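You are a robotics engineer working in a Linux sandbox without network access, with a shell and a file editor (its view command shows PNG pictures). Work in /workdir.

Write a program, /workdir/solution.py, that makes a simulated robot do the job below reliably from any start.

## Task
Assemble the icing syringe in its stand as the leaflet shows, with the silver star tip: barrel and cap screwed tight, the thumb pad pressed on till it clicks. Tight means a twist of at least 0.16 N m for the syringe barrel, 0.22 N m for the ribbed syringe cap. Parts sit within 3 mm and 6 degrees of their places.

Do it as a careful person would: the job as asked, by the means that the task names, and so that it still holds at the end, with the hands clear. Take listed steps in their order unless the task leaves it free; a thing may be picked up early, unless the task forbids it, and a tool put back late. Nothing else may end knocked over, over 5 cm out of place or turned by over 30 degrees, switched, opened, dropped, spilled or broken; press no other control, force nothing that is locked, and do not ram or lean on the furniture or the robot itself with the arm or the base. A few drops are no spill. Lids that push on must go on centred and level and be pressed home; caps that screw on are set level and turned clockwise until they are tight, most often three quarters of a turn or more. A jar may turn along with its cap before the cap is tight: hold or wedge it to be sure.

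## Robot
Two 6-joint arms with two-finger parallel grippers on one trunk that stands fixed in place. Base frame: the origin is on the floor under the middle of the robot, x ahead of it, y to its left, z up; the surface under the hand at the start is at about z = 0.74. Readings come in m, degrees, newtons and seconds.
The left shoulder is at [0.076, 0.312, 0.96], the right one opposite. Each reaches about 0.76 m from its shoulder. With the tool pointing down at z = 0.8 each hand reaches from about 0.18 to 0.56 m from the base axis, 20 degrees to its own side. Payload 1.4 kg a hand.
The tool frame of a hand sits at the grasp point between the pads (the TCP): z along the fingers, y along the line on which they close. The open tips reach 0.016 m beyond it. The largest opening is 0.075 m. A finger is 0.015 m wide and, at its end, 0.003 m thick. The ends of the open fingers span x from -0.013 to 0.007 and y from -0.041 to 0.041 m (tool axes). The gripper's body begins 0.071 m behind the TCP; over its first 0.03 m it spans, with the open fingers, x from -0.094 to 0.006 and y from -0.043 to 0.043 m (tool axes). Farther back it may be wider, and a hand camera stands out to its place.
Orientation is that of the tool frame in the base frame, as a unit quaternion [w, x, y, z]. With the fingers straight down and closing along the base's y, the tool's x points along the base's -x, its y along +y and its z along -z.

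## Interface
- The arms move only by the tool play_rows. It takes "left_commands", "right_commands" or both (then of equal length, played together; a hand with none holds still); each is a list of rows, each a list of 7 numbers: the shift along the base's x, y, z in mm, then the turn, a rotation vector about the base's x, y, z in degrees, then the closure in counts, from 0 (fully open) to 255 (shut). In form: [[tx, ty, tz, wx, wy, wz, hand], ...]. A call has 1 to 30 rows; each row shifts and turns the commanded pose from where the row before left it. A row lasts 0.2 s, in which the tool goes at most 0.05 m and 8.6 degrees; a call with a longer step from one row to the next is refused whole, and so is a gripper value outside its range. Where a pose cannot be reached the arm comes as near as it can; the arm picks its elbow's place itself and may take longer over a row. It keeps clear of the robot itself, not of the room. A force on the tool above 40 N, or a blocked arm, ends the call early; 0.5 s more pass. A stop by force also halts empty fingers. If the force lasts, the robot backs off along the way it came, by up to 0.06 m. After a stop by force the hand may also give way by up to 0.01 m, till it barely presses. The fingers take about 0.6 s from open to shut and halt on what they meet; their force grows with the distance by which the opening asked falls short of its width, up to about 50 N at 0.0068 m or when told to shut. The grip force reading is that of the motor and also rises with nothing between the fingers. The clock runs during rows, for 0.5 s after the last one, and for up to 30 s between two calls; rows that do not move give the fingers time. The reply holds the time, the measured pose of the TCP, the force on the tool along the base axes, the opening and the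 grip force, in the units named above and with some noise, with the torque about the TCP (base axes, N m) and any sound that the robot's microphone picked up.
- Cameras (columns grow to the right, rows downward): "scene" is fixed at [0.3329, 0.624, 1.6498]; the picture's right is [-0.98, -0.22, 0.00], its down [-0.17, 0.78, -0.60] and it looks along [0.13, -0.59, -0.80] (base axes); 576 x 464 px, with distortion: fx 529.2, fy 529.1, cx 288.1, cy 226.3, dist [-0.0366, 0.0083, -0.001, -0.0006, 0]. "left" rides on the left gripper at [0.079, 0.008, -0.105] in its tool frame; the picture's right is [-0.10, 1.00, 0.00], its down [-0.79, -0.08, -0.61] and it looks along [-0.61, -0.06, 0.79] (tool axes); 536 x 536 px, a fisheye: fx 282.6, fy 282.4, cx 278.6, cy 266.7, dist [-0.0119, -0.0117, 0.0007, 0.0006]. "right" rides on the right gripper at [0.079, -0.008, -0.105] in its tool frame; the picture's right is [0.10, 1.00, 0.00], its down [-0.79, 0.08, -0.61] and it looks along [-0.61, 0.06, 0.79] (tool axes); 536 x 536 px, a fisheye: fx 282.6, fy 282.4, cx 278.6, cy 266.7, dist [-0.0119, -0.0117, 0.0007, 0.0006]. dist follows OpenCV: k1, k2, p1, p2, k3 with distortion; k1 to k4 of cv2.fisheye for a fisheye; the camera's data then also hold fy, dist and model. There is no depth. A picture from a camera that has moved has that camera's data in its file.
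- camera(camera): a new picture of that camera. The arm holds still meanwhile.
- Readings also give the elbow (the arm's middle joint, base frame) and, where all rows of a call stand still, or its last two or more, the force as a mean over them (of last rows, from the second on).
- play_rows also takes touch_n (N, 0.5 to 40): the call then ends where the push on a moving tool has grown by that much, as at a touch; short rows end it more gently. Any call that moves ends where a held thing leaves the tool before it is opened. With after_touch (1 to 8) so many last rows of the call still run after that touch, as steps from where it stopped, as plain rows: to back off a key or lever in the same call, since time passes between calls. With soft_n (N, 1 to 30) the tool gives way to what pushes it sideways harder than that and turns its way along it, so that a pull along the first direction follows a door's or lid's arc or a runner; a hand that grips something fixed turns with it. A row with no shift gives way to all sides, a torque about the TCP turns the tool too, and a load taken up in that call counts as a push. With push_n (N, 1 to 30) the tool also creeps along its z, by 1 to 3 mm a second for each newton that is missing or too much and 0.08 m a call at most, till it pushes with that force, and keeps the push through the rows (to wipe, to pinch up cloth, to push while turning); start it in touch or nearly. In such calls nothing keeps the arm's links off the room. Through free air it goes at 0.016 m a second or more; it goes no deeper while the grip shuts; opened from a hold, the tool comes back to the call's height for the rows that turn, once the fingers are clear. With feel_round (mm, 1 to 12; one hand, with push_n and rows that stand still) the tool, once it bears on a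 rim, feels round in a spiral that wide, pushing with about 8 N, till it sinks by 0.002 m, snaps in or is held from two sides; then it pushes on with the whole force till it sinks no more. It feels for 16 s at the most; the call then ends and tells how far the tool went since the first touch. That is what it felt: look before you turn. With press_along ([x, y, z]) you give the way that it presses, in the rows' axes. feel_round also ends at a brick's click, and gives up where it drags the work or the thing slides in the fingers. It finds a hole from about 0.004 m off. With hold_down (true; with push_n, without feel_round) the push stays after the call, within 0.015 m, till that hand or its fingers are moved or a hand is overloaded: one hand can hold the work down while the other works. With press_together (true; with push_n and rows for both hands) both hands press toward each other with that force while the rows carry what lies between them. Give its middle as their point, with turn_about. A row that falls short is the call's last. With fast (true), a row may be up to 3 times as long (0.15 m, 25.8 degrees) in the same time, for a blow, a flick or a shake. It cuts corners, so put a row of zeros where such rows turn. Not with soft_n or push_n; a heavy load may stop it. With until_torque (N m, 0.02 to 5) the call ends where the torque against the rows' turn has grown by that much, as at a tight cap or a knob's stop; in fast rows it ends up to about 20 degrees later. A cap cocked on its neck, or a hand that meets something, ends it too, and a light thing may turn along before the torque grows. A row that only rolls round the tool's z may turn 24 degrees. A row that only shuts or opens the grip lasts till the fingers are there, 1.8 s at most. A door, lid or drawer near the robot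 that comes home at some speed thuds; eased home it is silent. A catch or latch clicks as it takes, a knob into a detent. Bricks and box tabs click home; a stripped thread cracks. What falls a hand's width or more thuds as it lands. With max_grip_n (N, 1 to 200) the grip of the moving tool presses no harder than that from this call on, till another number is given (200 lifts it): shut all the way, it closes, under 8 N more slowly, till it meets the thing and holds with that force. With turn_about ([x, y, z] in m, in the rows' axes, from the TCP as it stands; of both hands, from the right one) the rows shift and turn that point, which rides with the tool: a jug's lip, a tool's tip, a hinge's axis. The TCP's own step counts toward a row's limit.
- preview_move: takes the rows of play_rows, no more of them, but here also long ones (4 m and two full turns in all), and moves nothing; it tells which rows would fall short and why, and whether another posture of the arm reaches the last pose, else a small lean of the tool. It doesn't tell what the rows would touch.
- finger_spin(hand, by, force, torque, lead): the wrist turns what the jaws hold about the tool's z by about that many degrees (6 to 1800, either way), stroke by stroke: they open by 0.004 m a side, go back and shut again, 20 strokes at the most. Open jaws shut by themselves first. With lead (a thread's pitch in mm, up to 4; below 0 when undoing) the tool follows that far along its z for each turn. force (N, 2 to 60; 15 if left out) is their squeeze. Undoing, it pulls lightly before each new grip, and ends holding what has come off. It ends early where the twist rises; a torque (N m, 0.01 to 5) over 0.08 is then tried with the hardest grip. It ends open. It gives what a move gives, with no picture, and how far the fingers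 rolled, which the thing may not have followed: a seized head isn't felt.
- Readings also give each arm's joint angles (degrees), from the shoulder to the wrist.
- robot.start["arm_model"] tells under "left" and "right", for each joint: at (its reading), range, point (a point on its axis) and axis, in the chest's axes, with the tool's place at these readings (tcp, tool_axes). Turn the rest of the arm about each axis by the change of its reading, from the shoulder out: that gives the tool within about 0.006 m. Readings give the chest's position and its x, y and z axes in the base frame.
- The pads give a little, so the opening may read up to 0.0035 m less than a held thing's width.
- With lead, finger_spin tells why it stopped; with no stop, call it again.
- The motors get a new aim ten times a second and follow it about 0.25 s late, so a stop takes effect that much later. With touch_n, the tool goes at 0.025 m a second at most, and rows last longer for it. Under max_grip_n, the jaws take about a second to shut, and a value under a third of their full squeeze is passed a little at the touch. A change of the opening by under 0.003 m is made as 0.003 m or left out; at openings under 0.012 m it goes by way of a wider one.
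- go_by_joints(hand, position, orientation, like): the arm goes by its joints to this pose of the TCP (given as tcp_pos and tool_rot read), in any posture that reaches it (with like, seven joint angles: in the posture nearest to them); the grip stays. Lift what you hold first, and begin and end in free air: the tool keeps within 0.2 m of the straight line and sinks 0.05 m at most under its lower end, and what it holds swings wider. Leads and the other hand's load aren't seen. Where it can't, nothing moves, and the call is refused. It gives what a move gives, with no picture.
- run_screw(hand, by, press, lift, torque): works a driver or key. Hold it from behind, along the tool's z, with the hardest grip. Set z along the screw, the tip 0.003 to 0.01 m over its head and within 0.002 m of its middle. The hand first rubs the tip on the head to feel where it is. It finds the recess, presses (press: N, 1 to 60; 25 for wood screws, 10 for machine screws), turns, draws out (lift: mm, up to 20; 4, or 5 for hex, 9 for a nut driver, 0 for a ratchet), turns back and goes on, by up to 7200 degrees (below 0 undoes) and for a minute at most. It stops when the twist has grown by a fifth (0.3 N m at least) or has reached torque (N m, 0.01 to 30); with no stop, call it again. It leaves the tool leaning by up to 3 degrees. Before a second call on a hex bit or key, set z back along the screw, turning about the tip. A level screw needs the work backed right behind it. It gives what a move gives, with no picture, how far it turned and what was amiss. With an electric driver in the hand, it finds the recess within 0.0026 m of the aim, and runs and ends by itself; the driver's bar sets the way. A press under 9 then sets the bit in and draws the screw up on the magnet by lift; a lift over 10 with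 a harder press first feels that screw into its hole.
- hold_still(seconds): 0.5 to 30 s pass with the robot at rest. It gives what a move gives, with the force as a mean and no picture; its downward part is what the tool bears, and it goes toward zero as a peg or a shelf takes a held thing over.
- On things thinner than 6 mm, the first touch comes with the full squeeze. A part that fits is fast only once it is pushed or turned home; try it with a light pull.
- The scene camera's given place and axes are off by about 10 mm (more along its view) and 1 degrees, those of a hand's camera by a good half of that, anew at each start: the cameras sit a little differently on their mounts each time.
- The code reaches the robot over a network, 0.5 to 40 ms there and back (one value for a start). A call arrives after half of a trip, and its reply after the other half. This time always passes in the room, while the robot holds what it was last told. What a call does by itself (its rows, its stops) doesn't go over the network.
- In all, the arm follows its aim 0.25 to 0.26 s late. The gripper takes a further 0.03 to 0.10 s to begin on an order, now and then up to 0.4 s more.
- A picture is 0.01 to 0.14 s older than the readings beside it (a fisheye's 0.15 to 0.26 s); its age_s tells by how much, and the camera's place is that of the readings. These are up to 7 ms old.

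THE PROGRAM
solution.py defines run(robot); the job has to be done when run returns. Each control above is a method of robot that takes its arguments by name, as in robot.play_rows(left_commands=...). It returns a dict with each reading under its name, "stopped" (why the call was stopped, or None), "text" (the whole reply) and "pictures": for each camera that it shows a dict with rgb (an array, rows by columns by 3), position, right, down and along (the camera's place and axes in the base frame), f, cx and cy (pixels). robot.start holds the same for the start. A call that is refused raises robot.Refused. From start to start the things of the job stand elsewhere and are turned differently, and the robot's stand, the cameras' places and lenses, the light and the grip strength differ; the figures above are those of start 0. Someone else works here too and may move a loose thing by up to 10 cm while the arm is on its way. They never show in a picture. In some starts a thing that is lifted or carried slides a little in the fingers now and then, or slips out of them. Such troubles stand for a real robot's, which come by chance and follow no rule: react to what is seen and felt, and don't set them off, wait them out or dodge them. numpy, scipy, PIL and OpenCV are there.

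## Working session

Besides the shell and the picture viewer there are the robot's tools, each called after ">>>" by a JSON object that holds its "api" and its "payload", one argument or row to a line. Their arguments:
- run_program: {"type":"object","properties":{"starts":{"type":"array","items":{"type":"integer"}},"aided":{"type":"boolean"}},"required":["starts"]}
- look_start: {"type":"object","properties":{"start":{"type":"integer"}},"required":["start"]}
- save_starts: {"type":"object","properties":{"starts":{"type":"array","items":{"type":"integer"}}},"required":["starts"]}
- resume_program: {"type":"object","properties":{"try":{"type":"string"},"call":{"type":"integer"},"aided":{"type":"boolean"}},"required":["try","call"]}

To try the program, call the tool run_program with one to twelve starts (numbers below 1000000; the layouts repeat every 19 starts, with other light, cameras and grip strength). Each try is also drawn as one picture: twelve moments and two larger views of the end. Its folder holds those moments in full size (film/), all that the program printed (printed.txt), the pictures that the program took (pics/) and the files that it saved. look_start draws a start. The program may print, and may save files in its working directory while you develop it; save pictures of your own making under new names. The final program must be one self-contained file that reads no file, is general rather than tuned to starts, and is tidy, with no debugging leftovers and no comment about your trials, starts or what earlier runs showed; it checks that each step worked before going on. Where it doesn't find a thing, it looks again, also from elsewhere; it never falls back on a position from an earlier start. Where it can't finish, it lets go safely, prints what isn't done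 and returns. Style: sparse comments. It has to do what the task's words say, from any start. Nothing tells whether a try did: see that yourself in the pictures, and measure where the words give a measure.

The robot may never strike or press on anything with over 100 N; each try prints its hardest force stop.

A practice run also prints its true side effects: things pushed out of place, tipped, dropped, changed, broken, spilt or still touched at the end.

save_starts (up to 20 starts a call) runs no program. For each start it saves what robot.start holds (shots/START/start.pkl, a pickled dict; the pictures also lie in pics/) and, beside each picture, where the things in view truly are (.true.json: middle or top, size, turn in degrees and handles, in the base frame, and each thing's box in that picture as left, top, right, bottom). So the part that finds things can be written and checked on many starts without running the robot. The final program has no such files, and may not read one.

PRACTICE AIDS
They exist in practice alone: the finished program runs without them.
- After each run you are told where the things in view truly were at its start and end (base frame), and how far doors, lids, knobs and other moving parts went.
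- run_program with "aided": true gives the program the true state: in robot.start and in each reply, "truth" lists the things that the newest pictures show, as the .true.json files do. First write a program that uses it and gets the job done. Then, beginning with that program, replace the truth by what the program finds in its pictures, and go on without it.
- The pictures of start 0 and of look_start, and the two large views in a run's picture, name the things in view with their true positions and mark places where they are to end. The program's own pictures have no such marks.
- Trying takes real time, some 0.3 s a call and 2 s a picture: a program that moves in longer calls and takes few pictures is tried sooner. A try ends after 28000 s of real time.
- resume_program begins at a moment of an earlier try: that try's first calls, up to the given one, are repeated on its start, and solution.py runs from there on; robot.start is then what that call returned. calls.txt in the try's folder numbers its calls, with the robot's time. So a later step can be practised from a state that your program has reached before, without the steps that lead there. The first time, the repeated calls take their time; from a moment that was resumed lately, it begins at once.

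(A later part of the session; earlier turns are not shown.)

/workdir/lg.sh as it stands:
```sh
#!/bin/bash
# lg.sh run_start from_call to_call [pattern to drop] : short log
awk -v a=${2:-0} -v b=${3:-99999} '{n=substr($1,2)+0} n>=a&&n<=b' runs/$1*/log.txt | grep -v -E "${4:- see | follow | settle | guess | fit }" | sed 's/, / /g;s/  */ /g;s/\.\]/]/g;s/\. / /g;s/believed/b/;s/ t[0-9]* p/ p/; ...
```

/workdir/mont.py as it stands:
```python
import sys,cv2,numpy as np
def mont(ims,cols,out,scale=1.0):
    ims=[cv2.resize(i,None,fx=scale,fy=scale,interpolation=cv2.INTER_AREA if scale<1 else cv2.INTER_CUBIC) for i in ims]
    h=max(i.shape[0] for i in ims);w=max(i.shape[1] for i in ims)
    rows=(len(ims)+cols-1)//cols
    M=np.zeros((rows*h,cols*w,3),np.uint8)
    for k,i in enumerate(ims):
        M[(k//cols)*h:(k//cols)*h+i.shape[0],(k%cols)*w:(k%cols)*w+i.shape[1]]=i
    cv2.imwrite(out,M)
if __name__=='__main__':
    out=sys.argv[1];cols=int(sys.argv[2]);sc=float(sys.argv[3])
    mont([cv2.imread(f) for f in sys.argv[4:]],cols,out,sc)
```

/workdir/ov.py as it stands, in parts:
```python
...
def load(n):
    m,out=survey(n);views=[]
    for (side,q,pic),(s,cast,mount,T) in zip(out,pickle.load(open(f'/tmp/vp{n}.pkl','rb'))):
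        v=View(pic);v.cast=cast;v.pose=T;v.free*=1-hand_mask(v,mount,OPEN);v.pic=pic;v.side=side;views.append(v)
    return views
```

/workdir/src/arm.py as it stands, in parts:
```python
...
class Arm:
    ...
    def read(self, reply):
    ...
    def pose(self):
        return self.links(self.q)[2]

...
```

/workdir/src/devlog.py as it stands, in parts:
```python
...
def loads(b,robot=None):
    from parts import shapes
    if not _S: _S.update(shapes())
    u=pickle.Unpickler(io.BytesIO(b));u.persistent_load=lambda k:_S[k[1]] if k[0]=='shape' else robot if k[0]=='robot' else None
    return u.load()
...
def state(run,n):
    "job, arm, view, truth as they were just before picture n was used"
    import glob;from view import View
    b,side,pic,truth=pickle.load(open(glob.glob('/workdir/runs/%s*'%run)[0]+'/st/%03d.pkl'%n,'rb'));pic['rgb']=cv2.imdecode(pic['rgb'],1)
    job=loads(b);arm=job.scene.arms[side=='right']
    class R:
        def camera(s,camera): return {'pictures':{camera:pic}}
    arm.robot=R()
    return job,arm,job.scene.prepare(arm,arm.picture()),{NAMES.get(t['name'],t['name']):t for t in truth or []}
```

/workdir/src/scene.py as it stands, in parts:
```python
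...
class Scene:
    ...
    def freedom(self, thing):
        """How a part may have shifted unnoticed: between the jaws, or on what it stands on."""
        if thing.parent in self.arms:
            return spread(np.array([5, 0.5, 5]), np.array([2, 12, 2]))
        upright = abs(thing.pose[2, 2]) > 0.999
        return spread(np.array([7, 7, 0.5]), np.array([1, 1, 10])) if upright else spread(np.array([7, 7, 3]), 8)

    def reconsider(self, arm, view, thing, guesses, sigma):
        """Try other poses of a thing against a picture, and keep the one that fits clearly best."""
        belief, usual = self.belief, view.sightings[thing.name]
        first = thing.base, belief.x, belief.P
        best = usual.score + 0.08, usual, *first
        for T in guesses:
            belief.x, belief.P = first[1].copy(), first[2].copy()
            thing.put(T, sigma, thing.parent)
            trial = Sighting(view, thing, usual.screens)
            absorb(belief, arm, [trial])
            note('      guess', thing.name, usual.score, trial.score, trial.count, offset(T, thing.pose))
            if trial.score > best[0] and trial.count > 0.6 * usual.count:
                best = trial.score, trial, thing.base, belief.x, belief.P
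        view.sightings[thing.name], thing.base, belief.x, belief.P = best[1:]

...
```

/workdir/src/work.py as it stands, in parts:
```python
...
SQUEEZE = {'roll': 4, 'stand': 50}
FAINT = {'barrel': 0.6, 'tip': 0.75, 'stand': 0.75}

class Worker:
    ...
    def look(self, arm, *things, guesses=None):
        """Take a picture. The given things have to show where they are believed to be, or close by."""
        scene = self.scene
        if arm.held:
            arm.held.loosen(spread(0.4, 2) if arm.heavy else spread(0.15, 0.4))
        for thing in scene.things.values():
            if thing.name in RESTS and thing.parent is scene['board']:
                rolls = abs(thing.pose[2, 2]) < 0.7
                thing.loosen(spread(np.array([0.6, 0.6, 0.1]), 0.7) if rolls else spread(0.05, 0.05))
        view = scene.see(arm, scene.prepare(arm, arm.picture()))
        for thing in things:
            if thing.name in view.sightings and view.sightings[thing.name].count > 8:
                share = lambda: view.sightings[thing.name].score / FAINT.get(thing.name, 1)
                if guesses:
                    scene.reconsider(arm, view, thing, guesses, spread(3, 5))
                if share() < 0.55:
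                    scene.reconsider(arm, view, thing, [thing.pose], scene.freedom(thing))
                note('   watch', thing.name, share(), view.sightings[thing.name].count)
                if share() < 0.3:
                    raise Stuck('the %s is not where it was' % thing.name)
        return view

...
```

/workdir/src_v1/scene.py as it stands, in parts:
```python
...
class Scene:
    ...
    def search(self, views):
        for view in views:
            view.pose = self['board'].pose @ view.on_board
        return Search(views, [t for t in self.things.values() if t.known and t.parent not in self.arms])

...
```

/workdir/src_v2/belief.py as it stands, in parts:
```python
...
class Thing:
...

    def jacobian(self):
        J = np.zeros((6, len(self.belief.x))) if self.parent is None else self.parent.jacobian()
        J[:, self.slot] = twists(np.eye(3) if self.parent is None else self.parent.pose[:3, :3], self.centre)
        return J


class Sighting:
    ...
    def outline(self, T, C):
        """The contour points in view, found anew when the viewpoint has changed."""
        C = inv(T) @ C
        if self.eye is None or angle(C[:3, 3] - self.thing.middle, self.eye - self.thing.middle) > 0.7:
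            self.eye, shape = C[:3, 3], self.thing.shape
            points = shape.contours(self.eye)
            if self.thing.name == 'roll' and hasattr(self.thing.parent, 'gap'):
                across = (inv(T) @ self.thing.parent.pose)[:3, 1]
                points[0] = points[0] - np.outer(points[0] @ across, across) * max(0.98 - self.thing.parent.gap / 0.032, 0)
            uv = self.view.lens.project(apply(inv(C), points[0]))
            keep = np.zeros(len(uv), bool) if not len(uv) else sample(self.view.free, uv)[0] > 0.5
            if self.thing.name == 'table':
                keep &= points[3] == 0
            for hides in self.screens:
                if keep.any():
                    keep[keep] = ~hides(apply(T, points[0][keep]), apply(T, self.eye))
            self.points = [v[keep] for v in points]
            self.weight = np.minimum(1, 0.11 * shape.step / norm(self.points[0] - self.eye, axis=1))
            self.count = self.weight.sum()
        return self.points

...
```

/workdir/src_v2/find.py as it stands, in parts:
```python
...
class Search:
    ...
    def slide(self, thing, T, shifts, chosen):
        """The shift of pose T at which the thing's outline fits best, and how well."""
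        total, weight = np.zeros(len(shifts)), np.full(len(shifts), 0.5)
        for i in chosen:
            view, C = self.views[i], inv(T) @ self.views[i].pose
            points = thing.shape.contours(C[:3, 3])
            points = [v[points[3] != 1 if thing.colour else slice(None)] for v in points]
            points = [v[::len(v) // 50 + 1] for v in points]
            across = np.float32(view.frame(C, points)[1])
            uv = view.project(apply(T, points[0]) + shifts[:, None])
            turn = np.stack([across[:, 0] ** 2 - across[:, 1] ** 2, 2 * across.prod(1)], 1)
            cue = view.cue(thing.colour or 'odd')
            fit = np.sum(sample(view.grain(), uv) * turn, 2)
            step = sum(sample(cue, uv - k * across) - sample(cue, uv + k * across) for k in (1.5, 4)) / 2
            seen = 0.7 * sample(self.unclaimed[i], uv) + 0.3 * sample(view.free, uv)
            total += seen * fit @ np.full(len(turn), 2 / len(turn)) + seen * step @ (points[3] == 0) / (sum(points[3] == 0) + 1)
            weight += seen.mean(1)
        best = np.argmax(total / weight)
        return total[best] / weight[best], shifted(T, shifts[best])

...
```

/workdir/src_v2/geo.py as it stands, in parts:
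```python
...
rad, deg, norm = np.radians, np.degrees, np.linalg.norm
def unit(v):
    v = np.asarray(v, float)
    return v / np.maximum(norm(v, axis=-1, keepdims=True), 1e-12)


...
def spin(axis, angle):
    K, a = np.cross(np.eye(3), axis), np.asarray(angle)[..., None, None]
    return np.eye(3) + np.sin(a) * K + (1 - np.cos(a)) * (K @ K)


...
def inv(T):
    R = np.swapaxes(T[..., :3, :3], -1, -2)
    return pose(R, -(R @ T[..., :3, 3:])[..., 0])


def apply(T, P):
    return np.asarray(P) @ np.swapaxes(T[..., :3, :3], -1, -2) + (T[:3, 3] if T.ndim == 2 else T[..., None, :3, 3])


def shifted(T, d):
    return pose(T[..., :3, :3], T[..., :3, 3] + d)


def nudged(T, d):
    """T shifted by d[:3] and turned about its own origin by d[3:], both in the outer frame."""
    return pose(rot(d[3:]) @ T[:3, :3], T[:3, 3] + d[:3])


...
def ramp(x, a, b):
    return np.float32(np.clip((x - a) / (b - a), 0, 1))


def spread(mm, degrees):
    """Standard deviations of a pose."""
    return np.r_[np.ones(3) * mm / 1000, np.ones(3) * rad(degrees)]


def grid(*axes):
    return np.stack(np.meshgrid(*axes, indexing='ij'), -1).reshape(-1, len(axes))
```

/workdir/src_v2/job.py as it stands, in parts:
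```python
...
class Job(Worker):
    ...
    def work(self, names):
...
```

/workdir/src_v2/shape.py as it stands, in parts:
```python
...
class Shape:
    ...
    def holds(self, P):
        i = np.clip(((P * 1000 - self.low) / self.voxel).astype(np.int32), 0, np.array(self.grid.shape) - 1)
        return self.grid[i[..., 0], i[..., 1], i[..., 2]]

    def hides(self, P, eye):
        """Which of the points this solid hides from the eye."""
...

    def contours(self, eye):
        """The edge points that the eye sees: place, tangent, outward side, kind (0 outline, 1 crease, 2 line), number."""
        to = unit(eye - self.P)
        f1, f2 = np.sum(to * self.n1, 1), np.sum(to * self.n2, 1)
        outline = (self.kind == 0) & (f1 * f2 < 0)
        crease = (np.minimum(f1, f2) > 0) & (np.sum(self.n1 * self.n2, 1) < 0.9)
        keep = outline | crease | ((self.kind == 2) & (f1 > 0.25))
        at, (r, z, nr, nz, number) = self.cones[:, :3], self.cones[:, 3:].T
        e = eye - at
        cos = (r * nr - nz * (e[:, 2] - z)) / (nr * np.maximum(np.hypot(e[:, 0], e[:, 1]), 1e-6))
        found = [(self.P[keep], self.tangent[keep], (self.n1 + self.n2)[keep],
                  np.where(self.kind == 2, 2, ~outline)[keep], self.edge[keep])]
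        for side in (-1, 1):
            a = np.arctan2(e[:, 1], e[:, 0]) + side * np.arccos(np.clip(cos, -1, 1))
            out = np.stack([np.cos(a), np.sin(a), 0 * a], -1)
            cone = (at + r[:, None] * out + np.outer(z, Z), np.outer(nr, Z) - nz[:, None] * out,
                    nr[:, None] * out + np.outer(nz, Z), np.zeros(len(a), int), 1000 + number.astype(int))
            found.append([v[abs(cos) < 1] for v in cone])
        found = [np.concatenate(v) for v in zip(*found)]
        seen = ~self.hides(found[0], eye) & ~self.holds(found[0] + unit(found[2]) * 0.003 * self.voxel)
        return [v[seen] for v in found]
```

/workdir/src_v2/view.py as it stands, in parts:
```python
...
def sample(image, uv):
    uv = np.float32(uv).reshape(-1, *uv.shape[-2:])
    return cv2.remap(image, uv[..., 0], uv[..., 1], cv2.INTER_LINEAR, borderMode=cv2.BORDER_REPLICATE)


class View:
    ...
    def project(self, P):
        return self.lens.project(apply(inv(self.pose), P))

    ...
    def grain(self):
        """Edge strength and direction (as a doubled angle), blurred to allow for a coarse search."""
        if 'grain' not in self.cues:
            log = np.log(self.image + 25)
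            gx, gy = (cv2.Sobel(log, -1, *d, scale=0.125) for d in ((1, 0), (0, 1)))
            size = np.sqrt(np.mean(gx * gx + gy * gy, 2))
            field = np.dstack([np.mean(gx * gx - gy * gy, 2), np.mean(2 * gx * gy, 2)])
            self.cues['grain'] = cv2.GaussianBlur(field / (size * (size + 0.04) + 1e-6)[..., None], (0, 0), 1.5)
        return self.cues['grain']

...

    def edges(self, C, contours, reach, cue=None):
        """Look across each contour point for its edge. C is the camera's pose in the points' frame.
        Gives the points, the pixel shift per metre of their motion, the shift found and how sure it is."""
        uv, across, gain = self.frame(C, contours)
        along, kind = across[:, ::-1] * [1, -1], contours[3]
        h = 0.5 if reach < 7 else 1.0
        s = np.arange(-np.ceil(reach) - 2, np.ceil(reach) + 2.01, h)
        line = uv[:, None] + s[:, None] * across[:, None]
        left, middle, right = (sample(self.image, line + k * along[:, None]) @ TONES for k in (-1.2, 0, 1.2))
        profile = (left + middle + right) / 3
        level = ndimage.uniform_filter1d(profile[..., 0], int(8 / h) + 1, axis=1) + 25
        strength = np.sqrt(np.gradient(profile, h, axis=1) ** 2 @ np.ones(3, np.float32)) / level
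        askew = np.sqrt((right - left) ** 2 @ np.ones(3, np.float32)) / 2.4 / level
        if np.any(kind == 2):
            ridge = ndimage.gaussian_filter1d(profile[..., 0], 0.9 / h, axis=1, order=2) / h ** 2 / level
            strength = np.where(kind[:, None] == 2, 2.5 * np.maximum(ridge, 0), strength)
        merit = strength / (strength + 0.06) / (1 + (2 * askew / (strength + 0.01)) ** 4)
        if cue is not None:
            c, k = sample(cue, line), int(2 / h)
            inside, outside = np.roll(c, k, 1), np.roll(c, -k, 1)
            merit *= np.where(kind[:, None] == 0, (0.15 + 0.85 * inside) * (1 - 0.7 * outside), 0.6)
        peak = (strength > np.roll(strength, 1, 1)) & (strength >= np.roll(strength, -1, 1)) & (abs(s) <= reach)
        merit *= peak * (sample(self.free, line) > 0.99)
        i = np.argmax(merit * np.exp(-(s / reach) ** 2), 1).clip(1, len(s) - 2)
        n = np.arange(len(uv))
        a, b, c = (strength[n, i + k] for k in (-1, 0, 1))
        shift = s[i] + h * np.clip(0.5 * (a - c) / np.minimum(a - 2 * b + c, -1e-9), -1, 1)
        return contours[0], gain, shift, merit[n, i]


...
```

```bash
cd /workdir; N=70 W=150 ./lg.sh 040_start8 104 165 " follow | settle | fit | lowered| turned" | grep -v " see " ; cat ovm.py
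```

```text
c107 p35 guess barrel 0.6963 0.4863 432.3 [-1.0 -0.2 0.1 | 0.1 -0.0 -1.1]
c107 p35 guess barrel 0.6963 0.4823 426.8 [-0.5 -0.4 0.3 | -0.2 0.1 -1.2]
c107 p35 guess barrel 0.6963 0.5329 431.7 [-1.7 -5.5 0.1 | 0.0 -0.0 -0.9]
c107 p35 guess barrel 0.6963 0.5319 432.2 [-1.8 -5.9 -0.4 | -0.8 0.5 -1.6]
c107 p35 guess barrel 0.6963 0.4534 432.3 [-1.4 -5.8 -0.1 | -0.3 0.2 -1.2]
c107 p35 watch barrel 1.161 429.8
c109 p36 watch barrel 1.176 436
c111 p37 watch barrel 1.211 430
c117 p37 settled [-1.2 -0.3 0.1 | 0.5 0.4 -0.1]
c118 p37 gap 0.0382 0.0388 20.7
c120 p38 watch barrel 1.184 396
c120 p38 in hand [-1.2 -0.2 0.1 | 0.0 0.1 0.0] gap 0.0382
c120 p38 place False 2.983
c123 p39 watch barrel 1.031 392
c125 p40 watch barrel 1.004 392
c126 p40 down [0.0 -0.5 0.8 | -0.1 -0.1 -0.1]
c130 p41 watch barrel 0.9458 430.7
c130 p41 left [-0.5 -0.9 0.2 | -0.1 -0.2 -0.1]
c130 p41 pick barrel right 0.4212 beta 0 [0 0 0.0629]
c135 p42 guess barrel 0.396 0.1609 333.7 [-0.0 -0.0 -0.0 | 0.0 -0.0 -0.0]
c135 p42 guess barrel 0.396 0.2133 333 [-0.0 -0.0 0.0 | 0.0 -0.0 -0.0]
c135 p42 guess barrel 0.396 0.2076 306.1 [-0.0 -0.0 0.0 | 0.0 -0.0 -0.0]
c135 p42 guess barrel 0.396 0.2283 309.5 [-0.0 -0.0 0.0 | 0.0 -0.0 -0.0]
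c135 p42 guess barrel 0.396 0.1927 300.4 [-0.0 -0.0 0.0 | 0.0 -0.0 -0.0]
c135 p42 watch barrel 0.6599 412
c137 p43 watch barrel 0.6879 414.3
c139 p44 watch barrel 0.8208 371.8
c143 p44 settled [0.7 -0.2 0.1 | -0.1 -0.2 0.1]
c144 p44 gap 0.0432 0.044 20.9
c146 p45 watch barrel 0.8941 258.2
c146 p45 in hand [1.1 -0.0 0.4 | 0.1 0.3 0.0] gap 0.0432
c146 p45 place True 0.2286
c148 p46 watch barrel 0.909 261.2
c148 p46 watch stand 0.9113 398
c150 p47 watch barrel 0.9072 262.1
c150 p47 watch stand 0.9038 421.7
c157 p47 above [1.2 1.5 4.8 | 0.9 -0.7 -0.1] barrel true [ 1 1 146] tilt 1 b [0.5 0.6 146.8]
c158 p47 landed [-0.7 -0.2 -0.4 | 0.2 0.0 -0.1] barrel true [ 0 0 141] tilt 0 b [-0.7 -0.4 141.6]
import sys,cv2,glob
from mont import mont
r=glob.glob('/workdir/runs/%s*'%sys.argv[1])[0]
ims=[]
for a in sys.argv[2:]:
    im=cv2.imread(r+'/ov/%03d.jpg'%int(a))[260:1000,130:940];cv2.putText(im,a,(10,40),0,1.2,(0,255,255),2);ims.append(im)
c=2 if len(ims) in(2,4) else 3 if len(ims)<=9 else 4
mont(ims,min(c,len(ims)),'/workdir/v/a.png',{2:.9,3:.7,4:.55}[c])
```

```bash
cd /workdir && cat > rv.py <<'E'
"rv.py run n n ...: raw pictures (rotated), cropped and enlarged"
import sys,cv2,glob,pickle
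from mont import mont
r=glob.glob('/workdir/runs/%s*'%sys.argv[1])[0];ims=[]
for a in sys.argv[2:]:
    pic=pickle.load(open(r+'/st/%03d.pkl'%int(a),'rb'))[2]
    im=cv2.rotate(cv2.imdecode(pic['rgb'],1)[...,::-1].copy(),cv2.ROTATE_180)
    im=cv2.resize(im[110:400,120:420],None,fx=2.2,fy=2.2,interpolation=cv2.INTER_CUBIC);cv2.putText(im,a,(10,40),0,1.2,(0,255,255),2);ims.append(im)
mont(ims,2 if len(ims) in(2,4) else min(3,len(ims)),'/workdir/v/a.png',1 if len(ims)<5 else .8)
E
python rv.py 040_start8 42 44 45 47
```

```text
(no output)
```

View /workdir/v/a.png

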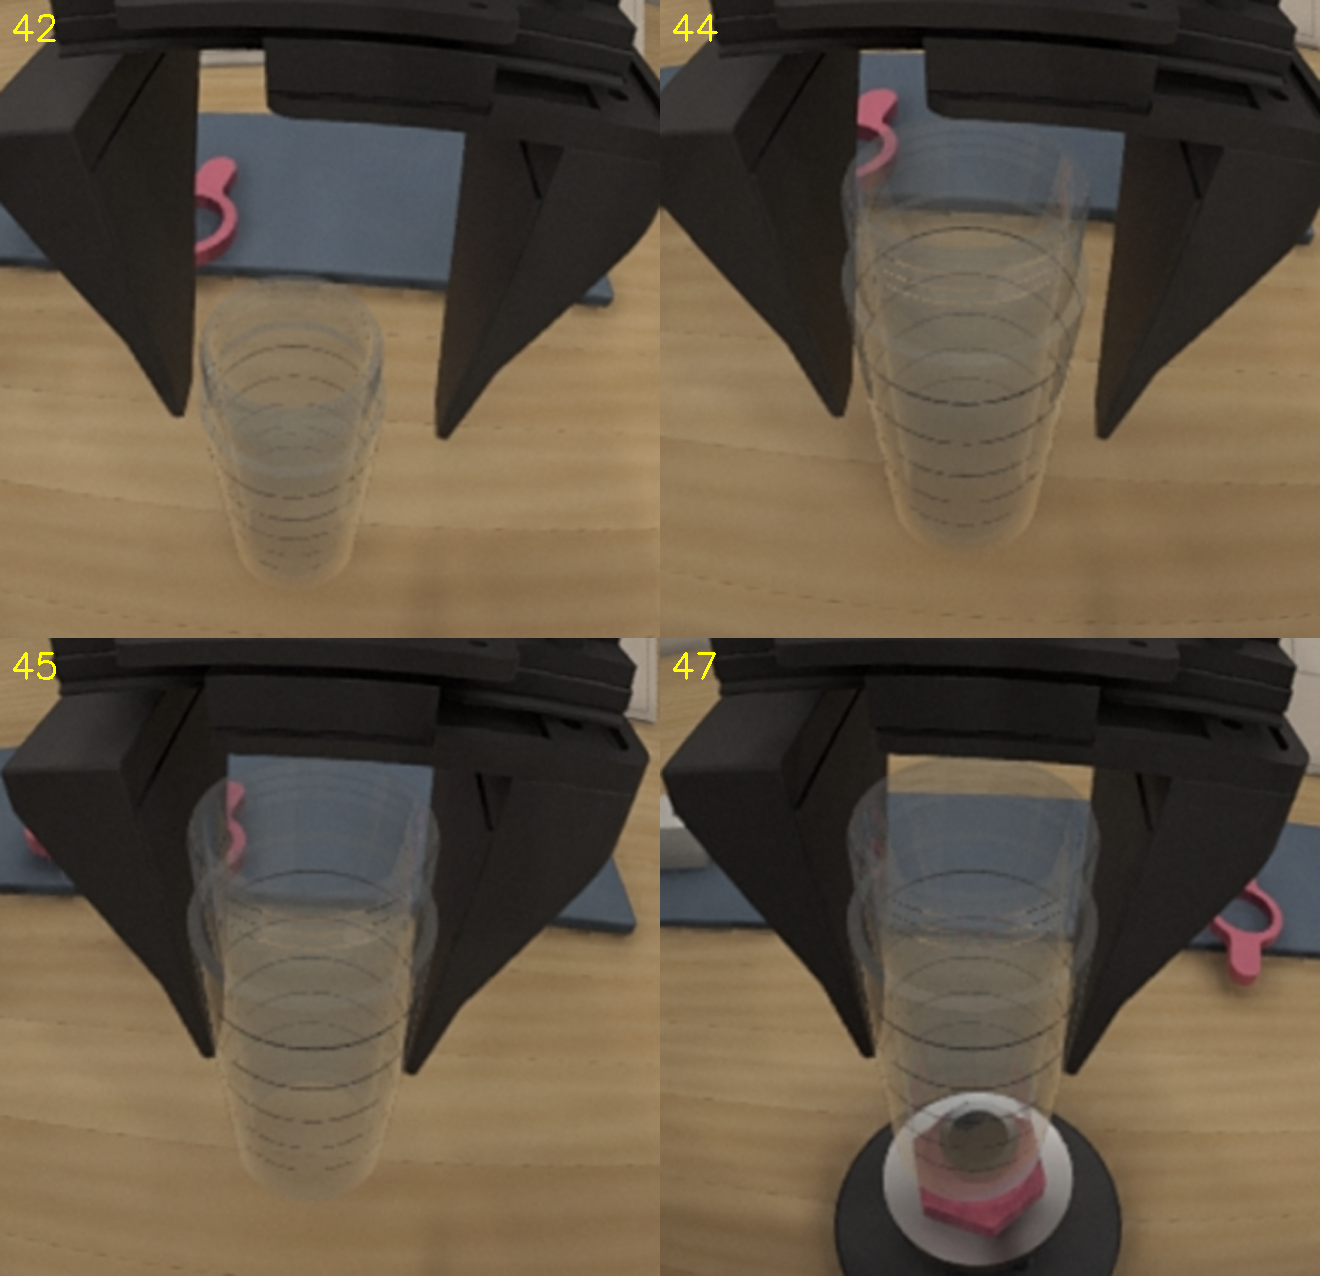

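```bash
cd /workdir && ls runs | tail -12; grep -n -E "TEXT|STUCK|in hand|watch barrel|above|landed|pick|left \[|down \[" runs/039_start9/log.txt | grep -v "None stops" | sed 's/, / /g;s/  */ /g;s/ t[0-9]* p/ p/' | cut -c1-170 | head -50
```

```text
037_start1
038_start1
038_start8
038_start9
039_start1
039_start8
039_start9
040_start14
040_start3
040_start8
040_start9
041_start3
68:c22 p11 pick stand left 0.7892 beta 24 [-0.0039 0.0011 0.0631]
90:c32 p15 in hand [1.0 -0.2 0.3 | 0.3 0.0 0.3] gap 0.0619
101:c38 p17 down [-4.1 3.7 0.5 | 0.7 0.6 -0.1]
106:c42 p18 left [-3.2 3.6 -0.4 | 0.1 -0.0 0.6]
107:c42 p18 pick nose left 1.035 beta 0 [0. 0. 0.0383]
130:c52 p22 in hand [0.1 -0.1 1.2 | -0.3 0.3 -0.8] gap 0.032
146:c59 p24 above [0.8 -0.8 3.1 | -0.4 -0.4 -0.0] nose true [ 1. -2. 83.] yaw 121 tilt 1 believed [0.7 -0.8 81.6]
147:c60 p24 landed [0.3 1.4 -4.3 | 0.5 -0.0 -0.1] nose true [ 0. 0. 76.] yaw 121 tilt 1 believed [0.2 1.2 74.1]
160:c67 p26 pick tip left 1.3 beta 12 [-0.0026 0.0007 0.0588]
181:c79 p30 in hand [-1.0 0.3 2.0 | -0.6 -0.8 0.1] gap 0.0223
196:c84 p32 above [1.0 -0.4 2.8 | -0.3 -0.3 0.0] tip true [ 1. 1. 114.] yaw 235 tilt 0 believed [0.8 -0.3 113.3]
197:c85 p32 landed [-0.4 2.0 -5.3 | 0.7 0.4 0.1] tip true [ 0. 3. 106.] yaw 235 tilt 1 believed [-0.3 1.7 105.2]
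220:c97 p34 pick barrel left 2.933 beta 48 [-0.0072 0.0019 0.0595]
229:c101 p35 watch barrel 0.7571 370.3
233:c103 p36 watch barrel 0.7304 320.7
237:c105 p37 watch barrel 1.004 297.8
244:c108 p38 watch barrel 1.129 227.7
245:c108 p38 in hand [-1.6 -0.6 0.2 | 0.4 -0.3 0.2] gap 0.043
251:c111 p39 watch barrel 0.7559 230.7
255:c113 p40 watch barrel 0.9657 233.3
257:c114 p40 down [1.9 0.6 -0.5 | -0.1 -0.3 0.2]
261:c118 p41 watch barrel 0.8421 390.9
262:c118 p41 left [1.6 1.6 -0.2 | -0.3 -0.0 0.2]
263:c118 p41 pick barrel left 0.5654 beta 0 [0. 0. 0.0629]
272:c122 p42 watch barrel 0.7717 416.4
276:c124 p43 watch barrel 0.7473 419.7
280:c126 p44 watch barrel 0.8538 378
287:c129 p45 watch barrel 1.043 258
288:c129 p45 in hand [-0.7 0.0 -0.1 | -0.1 -0.2 -0.0] gap 0.0432
294:c131 p46 watch barrel 0.2985 256.9
295:c131 p46 STUCK the barrel is not where it was
339:c159 p56 watch barrel 0.259 261.7
340:c159 p56 STUCK the barrel is not where it was
387:c189 p67 watch barrel 0.4009 261.7
392:c191 p68 watch barrel 0.317 261.7
394:c192 p68 down [-5.3 2.3 17.1 | 0.2 0.9 0.2]
399:c196 p69 watch barrel 0.89 274.7
400:c196 p69 left [13.2 -1.9 8.0 | -3.2 -12.8 2.7]
401:c196 p69 pick barrel left 0.594 beta 0 [0. 0. 0.0629]
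411:c200 p70 watch barrel 0.37 411.2
416:c202 p71 watch barrel 0.3001 448.9
421:c204 p72 watch barrel 0.3488 367.8
431:c211 p73 watch barrel 0.3897 253.1
432:c211 p73 in hand [1.6 -0.0 -0.4 | 0.0 0.4 0.0] gap 0.0435
438:c213 p74 watch barrel 0.352 258.2
451:c227 p75 watch barrel 0.3519 256.3
461:c240 p75 above [0.4 -7.0 16.9 | -2.0 0.6 -1.0] barrel true [ -3. -11. 154.] yaw -116 tilt 10 believed [0.9 -5.0 158.9]
462:c241 p75 landed [-1.2 -8.8 15.5 | -2.0 1.4 -1.0] barrel true [ -5. -13. 153.] yaw -116 tilt 8 believed [0.1 -6.7 157.4]
472:c245 p76 watch barrel 0.5276 247.9
485:c259 p77 watch barrel 0.4946 248
```

```bash
cd /workdir && cp -r src src_v3 && python - <<'E'
import re
def sub(f,a,b):
    s=open(f).read();assert s.count(a)==1,(f,a,s.count(a));open(f,'w').write(s.replace(a,b))
# both halves of the rings
sub('src/shape.py',"((self.kind == 2) & (f1 > 0.25))","((self.kind == 2) & (abs(f1) > 0.25))")
sub('src/shape.py',"""        seen = ~self.hides(found[0], eye) & ~self.holds(found[0] + unit(found[2]) * 0.003 * self.voxel)
        return [v[seen] for v in found]""","""        seen = ~self.hides(found[0], eye) & ~self.holds(found[0] + unit(found[2]) * 0.003 * self.voxel)
        return [v[seen | (found[3] == 2)] for v in found]""")
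sub('src/view.py',"""            strength = np.where(kind[:, None] == 2, 2.5 * np.maximum(ridge, 0), strength)
""","""            strength = np.where(kind[:, None] == 2, 2.5 * np.maximum(ridge, 0), strength)
            askew[kind == 2] *= 0.5
""")
# a shared coarse match
sub('src/view.py','''    def edges(self''','''    def match(self, thing, T, shifts, mask, count=50):
        """For each shift of pose T, how well the thing's outline fits and how much of it is in sight."""
        C = inv(T) @ self.pose
        points = thing.shape.contours(C[:3, 3])
        points = [v[points[3] != 1 if thing.colour else slice(None)] for v in points]
        points = [v[::len(v) // count + 1] for v in points]
        across = np.float32(self.frame(C, points)[1])
        uv = self.project(apply(T, points[0]) + shifts[:, None])
        turn = np.stack([across[:, 0] ** 2 - across[:, 1] ** 2, 2 * across.prod(1)], 1)
        cue, seen, outline = self.cue(thing.colour or 'odd'), sample(mask, uv), points[3] == 0
        step = sum(sample(cue, uv - k * across) - sample(cue, uv + k * across) for k in (1.5, 4)) / 2
        fit = 2 * np.mean(seen * np.sum(sample(self.grain(), uv) * turn, 2), 1)
        return np.array([fit + seen * step @ outline / (sum(outline) + 1), seen.mean(1)])

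    def edges(self''')
s=open('src/find.py').read()
a=s.index("        total, weight = np.zeros(len(shifts))");b=s.index("        best = np.argmax(total / weight)")
s=s[:a]+"""        total, weight = sum(self.views[i].match(thing, T, shifts, 0.7 * self.unclaimed[i] + 0.3 * self.views[i].free)
                            for i in chosen) + np.outer([0, 0.5], np.ones(len(shifts)))
"""+s[b:]
open('src/find.py','w').write(s)
sub('src/scene.py','''    def reconsider(self''','''    def nearby(self, view, thing):
        """The poses close to the believed one in which a part's outline shows best."""
        held, steps, found = thing.parent in self.arms, np.arange(-0.018, 0.0181, 0.0015), []
        frame = thing.parent.pose if held else pose(spin(X, np.pi / 2), thing.centre)
        shifts = grid(steps, [0], steps) @ frame[:3, :3].T
        for turn in pose(spin(Y, rad(np.arange(-28, 29, 4)))):
            T = frame @ turn @ inv(frame) @ thing.pose
            total, weight = view.match(thing, T, shifts, view.free, 120)
            found.append(max(zip(total / (weight + 0.5), shifted(np.broadcast_to(T, (len(shifts), 4, 4)), shifts)), key=lambda f: f[0]))
        return [T for _, T in sorted(found, key=lambda f: -f[0])[:4]]

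    def reconsider(self''')
E
cat > t14.py <<'E'
"slip recovery offline: t14.py run n:name ..."
import sys,os
os.environ['OMP_NUM_THREADS']=os.environ['OPENBLAS_NUM_THREADS']='1'
sys.path[:0]=['/workdir/src']
from devlog import *
from job import *
import devlog
rng=np.random.default_rng(1)
def load(run,n):
    b,side,pic,truth=pickle.load(open(__import__('glob').glob('/workdir/runs/%s*'%run)[0]+'/st/%03d.pkl'%n,'rb'));pic['rgb']=cv2.imdecode(pic['rgb'],1)
    job=loads(b);arm=job.scene.arms[side=='right']
    class R:
        def camera(s,camera): return {'pictures':{camera:pic}}
    arm.robot=R();return job,arm
if __name__=='__main__':
  for a in sys.argv[2:]:
    n,name=a.split(':');n=int(n)
    job,arm=load(sys.argv[1],n);t=job.scene[name];v=job.look(arm,t);ref=inv(arm.pose)@t.pose;out='%s %.2f '%(a,v.sightings[name].score);t0=time.time()
    for k in range(10):
        job,arm=load(sys.argv[1],n);t=job.scene[name];sc=(.3,.6,1)[k%3]
        if t.parent is arm: d=pose(spin(Y,rad(rng.uniform(-20,20)*sc)),rng.uniform(-1,1,3)*[.008,0,.014]*sc);t.base=d@t.base
        else: t.base=nudged(t.base,rng.uniform(-1,1,6)*[.014,.014,0,0,0,.3]*sc)
        try: v=job.look(arm,t)
        except Stuck: out+=' LOST';continue
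        T=inv(arm.pose)@t.pose;e=norm(apply(T,[[0,0,0],[0,0,t.height]])-apply(ref,[[0,0,0],[0,0,t.height]]),axis=1).max()
        out+=' %.1f'%(e*1000)+('(%.2f)'%v.sightings[name].score if e>.002 else '')
    print(out,'%.0fs'%(time.time()-t0),flush=True)
E
grep -E "watch" runs/040_start8/log.txt | awk '{printf "%s:%s ", substr($3,2),$5}'; echo; python t14.py 040_start8 16:stand 24:nose 32:tip 39:barrel 42:barrel 44:barrel 46:barrel 47:barrel 59:roll
```

```text
12:stand 13:stand 14:stand 15:stand 16:stand 17:stand 18:stand 19:nose 20:nose 21:nose 22:nose 23:nose 23:stand 24:nose 24:stand 27:tip 28:tip 29:tip 30:tip 31:tip 31:stand 32:tip 32:stand 35:barrel 36:barrel 37:barrel 38:barrel 39:barrel 40:barrel 41:barrel 42:barrel 43:barrel 44:barrel 45:barrel 46:barrel 46:stand 47:barrel 47:stand 55:roll 56:roll 57:roll 58:roll 59:roll 59:stand 60:roll 60:stand 
16:stand 0.56  0.0 0.3 1.4 0.1 0.0 0.1 0.0 0.0 13.3(0.29) 0.0 4s
24:nose 0.74  0.4 0.6 2.3(0.59) 0.3 0.4 0.6 1.2 0.4 5.5(0.46) 0.5 3s
32:tip 0.74  3.3(0.46) 8.6(0.45) 11.5(0.28) 1.0 8.0(0.49) 8.3(0.54) 0.4 13.5(0.34) 0.4 1.2 3s
39:barrel 0.66  0.1 0.1 19.6(0.22) 0.1 0.2 LOST 0.1 0.1 LOST 0.1 2s
42:barrel 0.47  0.6 0.3 0.3 0.3 0.6 LOST 0.1 LOST 9.5(0.19) 0.1 3s
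44:barrel 0.60  0.1 0.1 0.1 LOST 0.1 LOST 0.1 0.2 8.4(0.21) 0.1 2s
46:barrel 0.62  1.2 LOST 17.2(0.22) 7.8(0.18) 0.1 LOST 0.1 11.4(0.25) 15.3(0.20) 0.0 4s
47:barrel 0.63  6.8(0.20) LOST LOST 0.0 0.0 LOST 0.1 14.5(0.41) 0.0 0.1 3s
59:roll 0.83  2.4(0.64) 0.7 0.3 0.4 0.2 16.4(0.51) 0.4 0.2 0.8 0.5 4s
```

```bash
cd /workdir && python - <<'E'
def sub(f,a,b):
    s=open(f).read();assert s.count(a)==1,(f,a,s.count(a));open(f,'w').write(s.replace(a,b))
sub('src/work.py',"""                if share() < 0.55:
                    scene.reconsider(arm, view, thing, [thing.pose], scene.freedom(thing))
""","""                if share() < (0.9 if thing is arm.held else 0.7):
                    scene.reconsider(arm, view, thing, scene.nearby(view, thing), scene.freedom(thing))
""")
sub('src/work.py',"FAINT = {'barrel': 0.6,","FAINT = {'barrel': 0.65,")
sub('src/scene.py',"""            return spread(np.array([5, 0.5, 5]), np.array([2, 12, 2]))
        upright = abs(thing.pose[2, 2]) > 0.999
        return spread(np.array([7, 7, 0.5]), np.array([1, 1, 10])) if upright else spread(np.array([7, 7, 3]), 8)""","""            return spread(np.array([2, 0.5, 2]), np.array([1.5, 4, 1.5]))
        upright = abs(thing.pose[2, 2]) > 0.999
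        return spread(np.array([2, 2, 0.5]), np.array([1, 1, 5])) if upright else spread(2, 5)""")
E
python t14.py 040_start8 16:stand 24:nose 32:tip 39:barrel 42:barrel 44:barrel 46:barrel 47:barrel 59:roll
```

```text
16:stand 0.56  0.1 0.3 0.0 0.1 0.0 0.0 0.0 0.1 0.0 0.1 9s
24:nose 0.74  1.0 0.5 1.2 1.0 0.8 1.1 0.9 1.0 0.6 1.2 6s
32:tip 0.74  1.5 1.6 2.5(0.67) 1.2 2.2(0.70) 2.2(0.70) 1.7 2.0 2.5(0.69) 1.2 5s
39:barrel 0.66  0.1 0.1 0.1 0.1 0.1 0.1 0.1 0.1 0.1 0.1 6s
42:barrel 0.47  0.6 0.2 0.3 0.2 0.2 0.2 0.1 0.2 0.2 0.1 5s
44:barrel 0.60  0.1 0.1 0.1 0.1 8.1(0.20) 0.1 0.2 0.1 0.1 0.1 6s
46:barrel 0.62  1.2 21.5(0.36) 21.2(0.41) 21.7(0.38) 21.2(0.40) 21.6(0.37) 0.1 21.6(0.40) 21.4(0.39) 21.7(0.39) 8s
47:barrel 0.63  21.7(0.38) 21.3(0.40) 30.5(0.29) 21.2(0.38) 21.4(0.38) 21.3(0.39) 0.1 21.3(0.39) 21.5(0.39) 21.9(0.38) 7s
59:roll 0.83  2.4(0.64) 26.7(0.32) 6.1(0.49) 4.2(0.40) 9.5(0.50) 15.5(0.38) 4.1(0.51) LOST 28.5(0.34) 4.8(0.50) 6s
```

```bash
cd /workdir && python - <<'E'
def sub(f,a,b):
    s=open(f).read();assert s.count(a)==1,(f,a,s.count(a));open(f,'w').write(s.replace(a,b))
s=open('src/scene.py').read()
a=s.index("    def nearby(self");b=s.index("    def reconsider(self")
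s=s[:a]+'''    def nearby(self, view, thing):
        """The believed pose, and those close to it in which a part's outline shows best."""
        frame = thing.parent.pose if thing.parent in self.arms else pose(spin(X, np.pi / 2), thing.centre)
        steps, angles = np.linspace(-0.018, 0.018, 25), rad(np.arange(-28, 29, 4))
        shifts = grid(steps, [0], steps) @ frame[:3, :3].T
        turned = frame @ pose(spin(Y, angles)) @ inv(frame) @ thing.pose
        total, weight = np.swapaxes([view.match(thing, T, shifts, view.free, 150) for T in turned], 0, 1)
        fit = total / (weight + 0.1) - 4 * norm(shifts, axis=1) - 0.15 * abs(angles[:, None])
        peaks = np.flatnonzero(fit.ravel() == ndimage.maximum_filter(fit.reshape(-1, 25, 25), 3).ravel())
        best = np.unravel_index(peaks[np.argsort(-fit.flat[peaks])[:5]], fit.shape)
        return [thing.pose, *shifted(turned[best[0]], shifts[best[1]])]

'''+s[b:]
open('src/scene.py','w').write(s)
sub('src/view.py','''            self.cues['grain'] = cv2.GaussianBlur(field / (size * (size + 0.04) + 1e-6)[..., None], (0, 0), 1.5)
''','''            xx, xy, yy = (cv2.Sobel(log[..., 1], -1, *d, scale=0.25) for d in ((2, 0), (1, 1), (0, 2)))
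            bend = np.dstack([xx - yy, 2 * xy]) * ramp(xx + yy, 0, 0.02)[..., None]
            self.cues['grain'] = cv2.GaussianBlur(np.dstack([field / (size * (size + 0.04) + 1e-6)[..., None],
                                                             3 * bend / (norm(bend, axis=2, keepdims=True) + 0.04)]), (0, 0), 1.5)
''')
sub('src/view.py','"""Edge strength and direction (as a doubled angle), blurred to allow for a coarse search."""','"""Strength and direction (as a doubled angle) of edges and of dark lines, blurred for a coarse search."""')
sub('src/view.py','''        cue, seen, outline =''','''        turn = np.c_[turn * (points[3] < 2)[:, None], turn * (points[3] == 2)[:, None]]
        cue, seen, outline =''')
sub('src/view.py',"seen * step @ outline / (sum(outline) + 1)","seen * step @ outline / (len(outline) if thing.shape.clear else sum(outline) + 1)")
E
python t14.py 040_start8 16:stand 24:nose 32:tip 39:barrel 42:barrel 44:barrel 46:barrel 47:barrel 59:roll
```

```text
16:stand 0.56  0.0 0.3 0.0 0.1 0.0 0.0 0.1 0.1 0.0 0.0 11s
24:nose 0.74  0.4 0.5 1.2 1.0 0.8 1.1 0.9 0.7 1.0 1.0 7s
32:tip 0.74  0.5 1.3 1.3 1.1 2.1(0.68) 0.6 1.7 1.0 0.9 1.2 6s
39:barrel 0.66  0.1 0.1 0.1 0.1 0.1 0.1 0.1 0.1 0.1 0.1 9s
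42:barrel 0.47  0.6 0.2 0.3 0.3 0.3 0.2 0.1 0.2 0.2 0.1 8s
44:barrel 0.60  0.1 0.1 0.2 0.1 0.1 0.1 0.1 0.1 0.1 0.1 9s
46:barrel 0.62  0.1 0.0 0.0 0.1 0.1 0.1 0.1 0.0 0.0 0.2 9s
47:barrel 0.63  0.0 0.0 0.1 0.1 0.1 0.1 0.1 0.1 0.1 0.2 8s
59:roll 0.83  0.2 6.8(0.45) 0.3 0.3 7.4(0.59) 15.5(0.38) 0.2 4.6(0.43) 5.0(0.74) 0.6 10s
```

```bash
cd /workdir && python rv.py 040_start8 59 60 && cp v/a.png v/b.png && python ovm.py 040_start8 59 60 && python -c "
import cv2,numpy as np
a=cv2.imread('v/a.png');b=cv2.imread('v/b.png');b=cv2.resize(b,None,fx=a.shape[1]/b.shape[1],fy=a.shape[1]/b.shape[1]);cv2.imwrite('v/a.png',cv2.resize(np.vstack([b,a]),None,fx=.75,fy=.75))"; grep -E "roll" runs/040_start8/log.txt | grep -E "pick|place|in hand" | cut -c1-150
```

```text
c234 t413 p54  pick roll left 1.551 beta 24 [-0.0039 -0.0011  0.0651]
```

View /workdir/v/a.png

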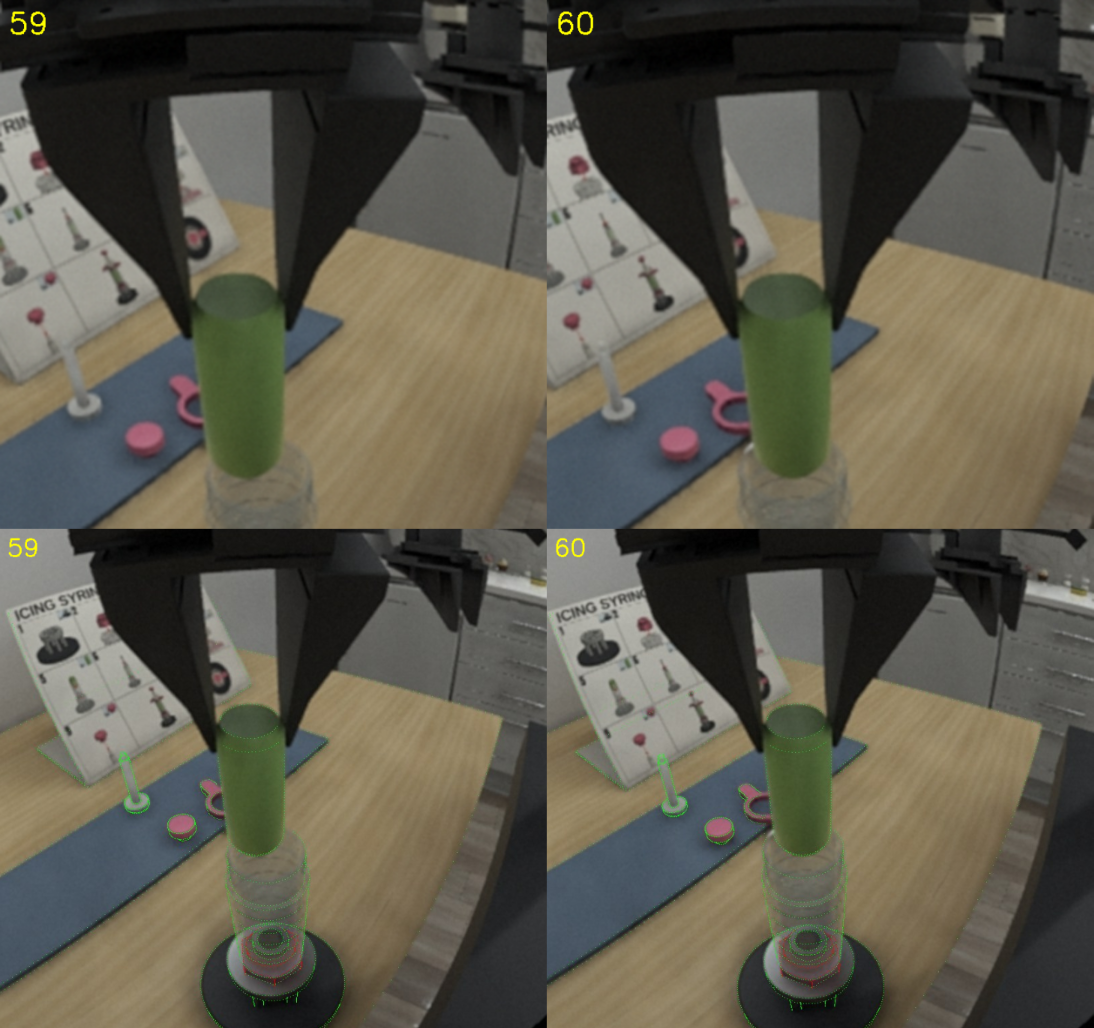

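```bash
cd /workdir && python - <<'E'
def sub(f,a,b):
    s=open(f).read();assert s.count(a)==1,(f,a,s.count(a));open(f,'w').write(s.replace(a,b))
sub('src/belief.py','''            self.eye, shape = C[:3, 3], self.thing.shape
            points = shape.contours(self.eye)
            if self.thing.name == 'roll' and hasattr(self.thing.parent, 'gap'):
                across = (inv(T) @ self.thing.parent.pose)[:3, 1]
                points[0] = points[0] - np.outer(points[0] @ across, across) * max(0.98 - self.thing.parent.gap / 0.032, 0)
''','''            self.eye, points = C[:3, 3], self.thing.contours(C[:3, 3])
''')
sub('src/belief.py',"0.11 * shape.step /","0.11 * self.thing.shape.step /")
sub('src/belief.py','''    def jacobian(self):
        J = np.zeros((6, len(self.belief.x))) if''','''    def contours(self, eye):
        """The solid's contours; the roll is soft, and flatter while it is held."""
        P, *rest = self.shape.contours(eye)
        if self.name == 'roll' and hasattr(self.parent, 'gap'):
            across = self.base[1, :3]
            P = P - np.outer(P @ across, across) * max(0.98 - self.parent.gap / 0.032, 0)
        return [P, *rest]

    def jacobian(self):
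        J = np.zeros((6, len(self.belief.x))) if''')
sub('src/view.py',"points = thing.shape.contours(C[:3, 3])","points = thing.contours(C[:3, 3])")
E
python t14.py 040_start8 58:roll 59:roll 60:roll 57:roll 21:nose 29:tip 14:stand; (python t10.py 0 1 2 3 4 5 6 7 8 9 > /tmp/t10a.txt &  python t10.py 10 11 12 13 14 15 16 17 18 > /tmp/t10b.txt; wait); cat /tmp/t10a.txt /tmp/t10b.txt | cut -c1-200 | head -40
```

```text
58:roll 0.88  0.2 0.1 0.5 0.1 0.0 0.2 1.0 0.0 0.2 0.4 9s
59:roll 0.83  0.6 0.5 0.9 1.1 0.6 0.4 0.4 0.7 0.3 0.7 11s
60:roll 0.82  0.2 0.8 0.2 0.3 0.2 0.6 0.6 0.1 0.4 0.3 9s
57:roll 0.86  0.1 0.5 0.1 1.0 0.1 0.1 0.2 0.1 0.1 0.6 5s
21:nose 0.74  0.1 0.1 0.1 0.1 0.1 0.1 0.1 0.1 0.1 0.1 6s
29:tip 0.70  1.1 1.3 1.0 1.3 1.0 1.1 1.6 1.0 1.1 1.1 7s
14:stand 0.59  0.3 0.2 0.2 0.2 0.2 0.2 0.2 0.2 0.2 0.2 9s
 0 leaf 0.98  sta 1.07 1/0 gri 1.46 2/0 nos 1.31 0/0 pad 1.27 2/2 rol 1.44 1/0 cap 1.53 1/3 bar 0.64 0/0 plu 1.24 1/1 tip 0.96 0/0 15s
 1 leaf 1.05  sta 0.97 1/0 gri 1.43 2/0 nos 0.99 1/1 pad 1.29 1/1 rol 1.37 1/1 cap 1.53 2/2 bar 0.75 1/0 plu 1.30 2/0 tip 0.92 1/1 15s
 2 leaf 1.04  sta 1.08 1/0 gri 1.51 4/0 nos 1.22 1/1 pad 1.38 1/1 rol 1.34 1/0 cap 1.33 1/1 bar 0.70 1/0 plu 1.27 3/0 tip 0.87 1/0 13s
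 3 leaf 0.93  sta 1.06 1/0 gri 1.47 2/0 nos 1.18 1/1 pad 1.31 1/1 rol 1.43 1/0 cap 1.54 2/2 bar 0.67 1/0 plu 0.92 3/1 tip 0.94 0/1 13s
 4 leaf 0.99  sta 1.05 1/0 gri 1.51 3/0 nos 1.32 1/1 pad 1.36 1/4 rol 1.52 1/0 cap 1.33 2/2 bar 0.77 2/0 plu 1.23 2/0 tip 0.89 1/3 13s
 5 leaf 1.02  sta 1.03 1/1 gri 1.50 2/0 nos 1.30 1/1 pad 1.48 0/1 rol 1.37 1/0 cap 1.40 2/2 bar 0.65 1/0 plu 1.26 2/0 tip 1.24 1/0 14s
 6 leaf 1.02  sta 1.03 1/0 gri 1.47 2/2 nos 1.23 1/0 pad 1.18 6/176!! rol 1.48 1/1 cap 1.48 2/2 bar 0.64 1/0 plu 0.97 2/0 tip 0.95 1/0 10s
 7 leaf 1.00  sta 1.03 1/0 gri 1.51 1/0 nos 1.24 1/0 pad 1.35 1/1 rol 1.36 1/0 cap 1.57 1/2 bar 0.77 2/0 plu 0.91 2/2 tip 0.91 1/2 13s
 8 leaf 1.04  sta 1.04 1/0 gri 1.48 3/1 nos 1.15 1/0 pad 1.62 1/1 rol 1.35 1/1 cap 1.34 2/2 bar 0.68 1/0 plu 1.16 2/1 tip 1.10 1/0 16s
 9 leaf 0.99  sta 1.07 1/0 gri 1.46 1/1 nos 1.26 2/1 pad 1.56 1/1 rol 1.06 1/2 cap 1.36 1/1 bar 0.67 1/0 plu 1.26 1/0 tip 1.07 1/1 13s
10 leaf 1.04  sta 1.04 0/0 gri 1.54 2/0 nos 1.24 1/0 pad 1.12 2/1 rol 1.37 1/1 cap 1.50 1/2 bar 0.69 1/0 plu 1.33 1/0 tip 0.78 1/3 14s
11 leaf 0.96  sta 1.09 1/0 gri 1.44 1/0 nos 1.35 1/1 pad 1.50 1/2 rol 1.30 1/1 cap 1.45 2/2 bar 0.69 1/0 plu 1.00 2/0 tip 0.82 1/0 15s
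12 leaf 1.05  sta 0.99 1/0 gri 1.47 3/0 nos 1.23 0/1 pad 1.30 1/0 rol 1.20 1/1 cap 1.47 2/2 bar 0.67 1/0 plu 1.09 3/1 tip 1.03 0/1 15s
13 leaf 1.02  sta 1.00 1/0 gri 1.47 1/1 nos 1.14 1/0 pad 1.25 1/1 rol 1.39 1/1 cap 1.50 2/2 bar 0.62 0/0 plu 1.30 0/0 tip 0.96 1/2 15s
14 leaf 1.02  sta 1.05 1/0 gri 1.50 2/0 nos 1.23 1/0 pad 1.31 0/1 rol 1.29 1/1 cap 1.54 1/2 bar 0.66 1/0 plu 1.31 2/1 tip 1.04 1/1 11s
15 leaf 0.99  sta 1.04 1/0 gri 1.47 2/0 nos 1.30 1/0 pad 1.25 1/0 rol 1.32 2/0 cap 1.39 2/2 bar 0.67 1/0 plu 1.14 2/0 tip 0.87 1/1 14s
16 leaf 0.92  sta 0.92 2/1 gri 1.50 6/1!! nos 1.35 1/0 pad 1.37 3/1 rol 1.50 1/0 cap 1.45 4/2!! bar 0.74 1/0 plu 1.12 1/1 tip 0.67 3/12!! 13s
17 leaf 0.96  sta 1.00 1/0 gri 1.45 2/1 nos 1.31 1/1 pad 1.40 1/2 rol 1.33 1/0 cap 1.32 2/2 bar 0.65 3/1 plu 1.21 1/0 tip 1.00 2/1 10s
18 leaf 0.91  sta 1.02 1/0 gri 1.47 3/1 nos 0.99 1/0 pad 1.22 1/1 rol 1.32 1/1 cap 1.51 2/2 bar 0.69 1/0 plu 1.20 2/0 tip 0.84 1/1 13s
```

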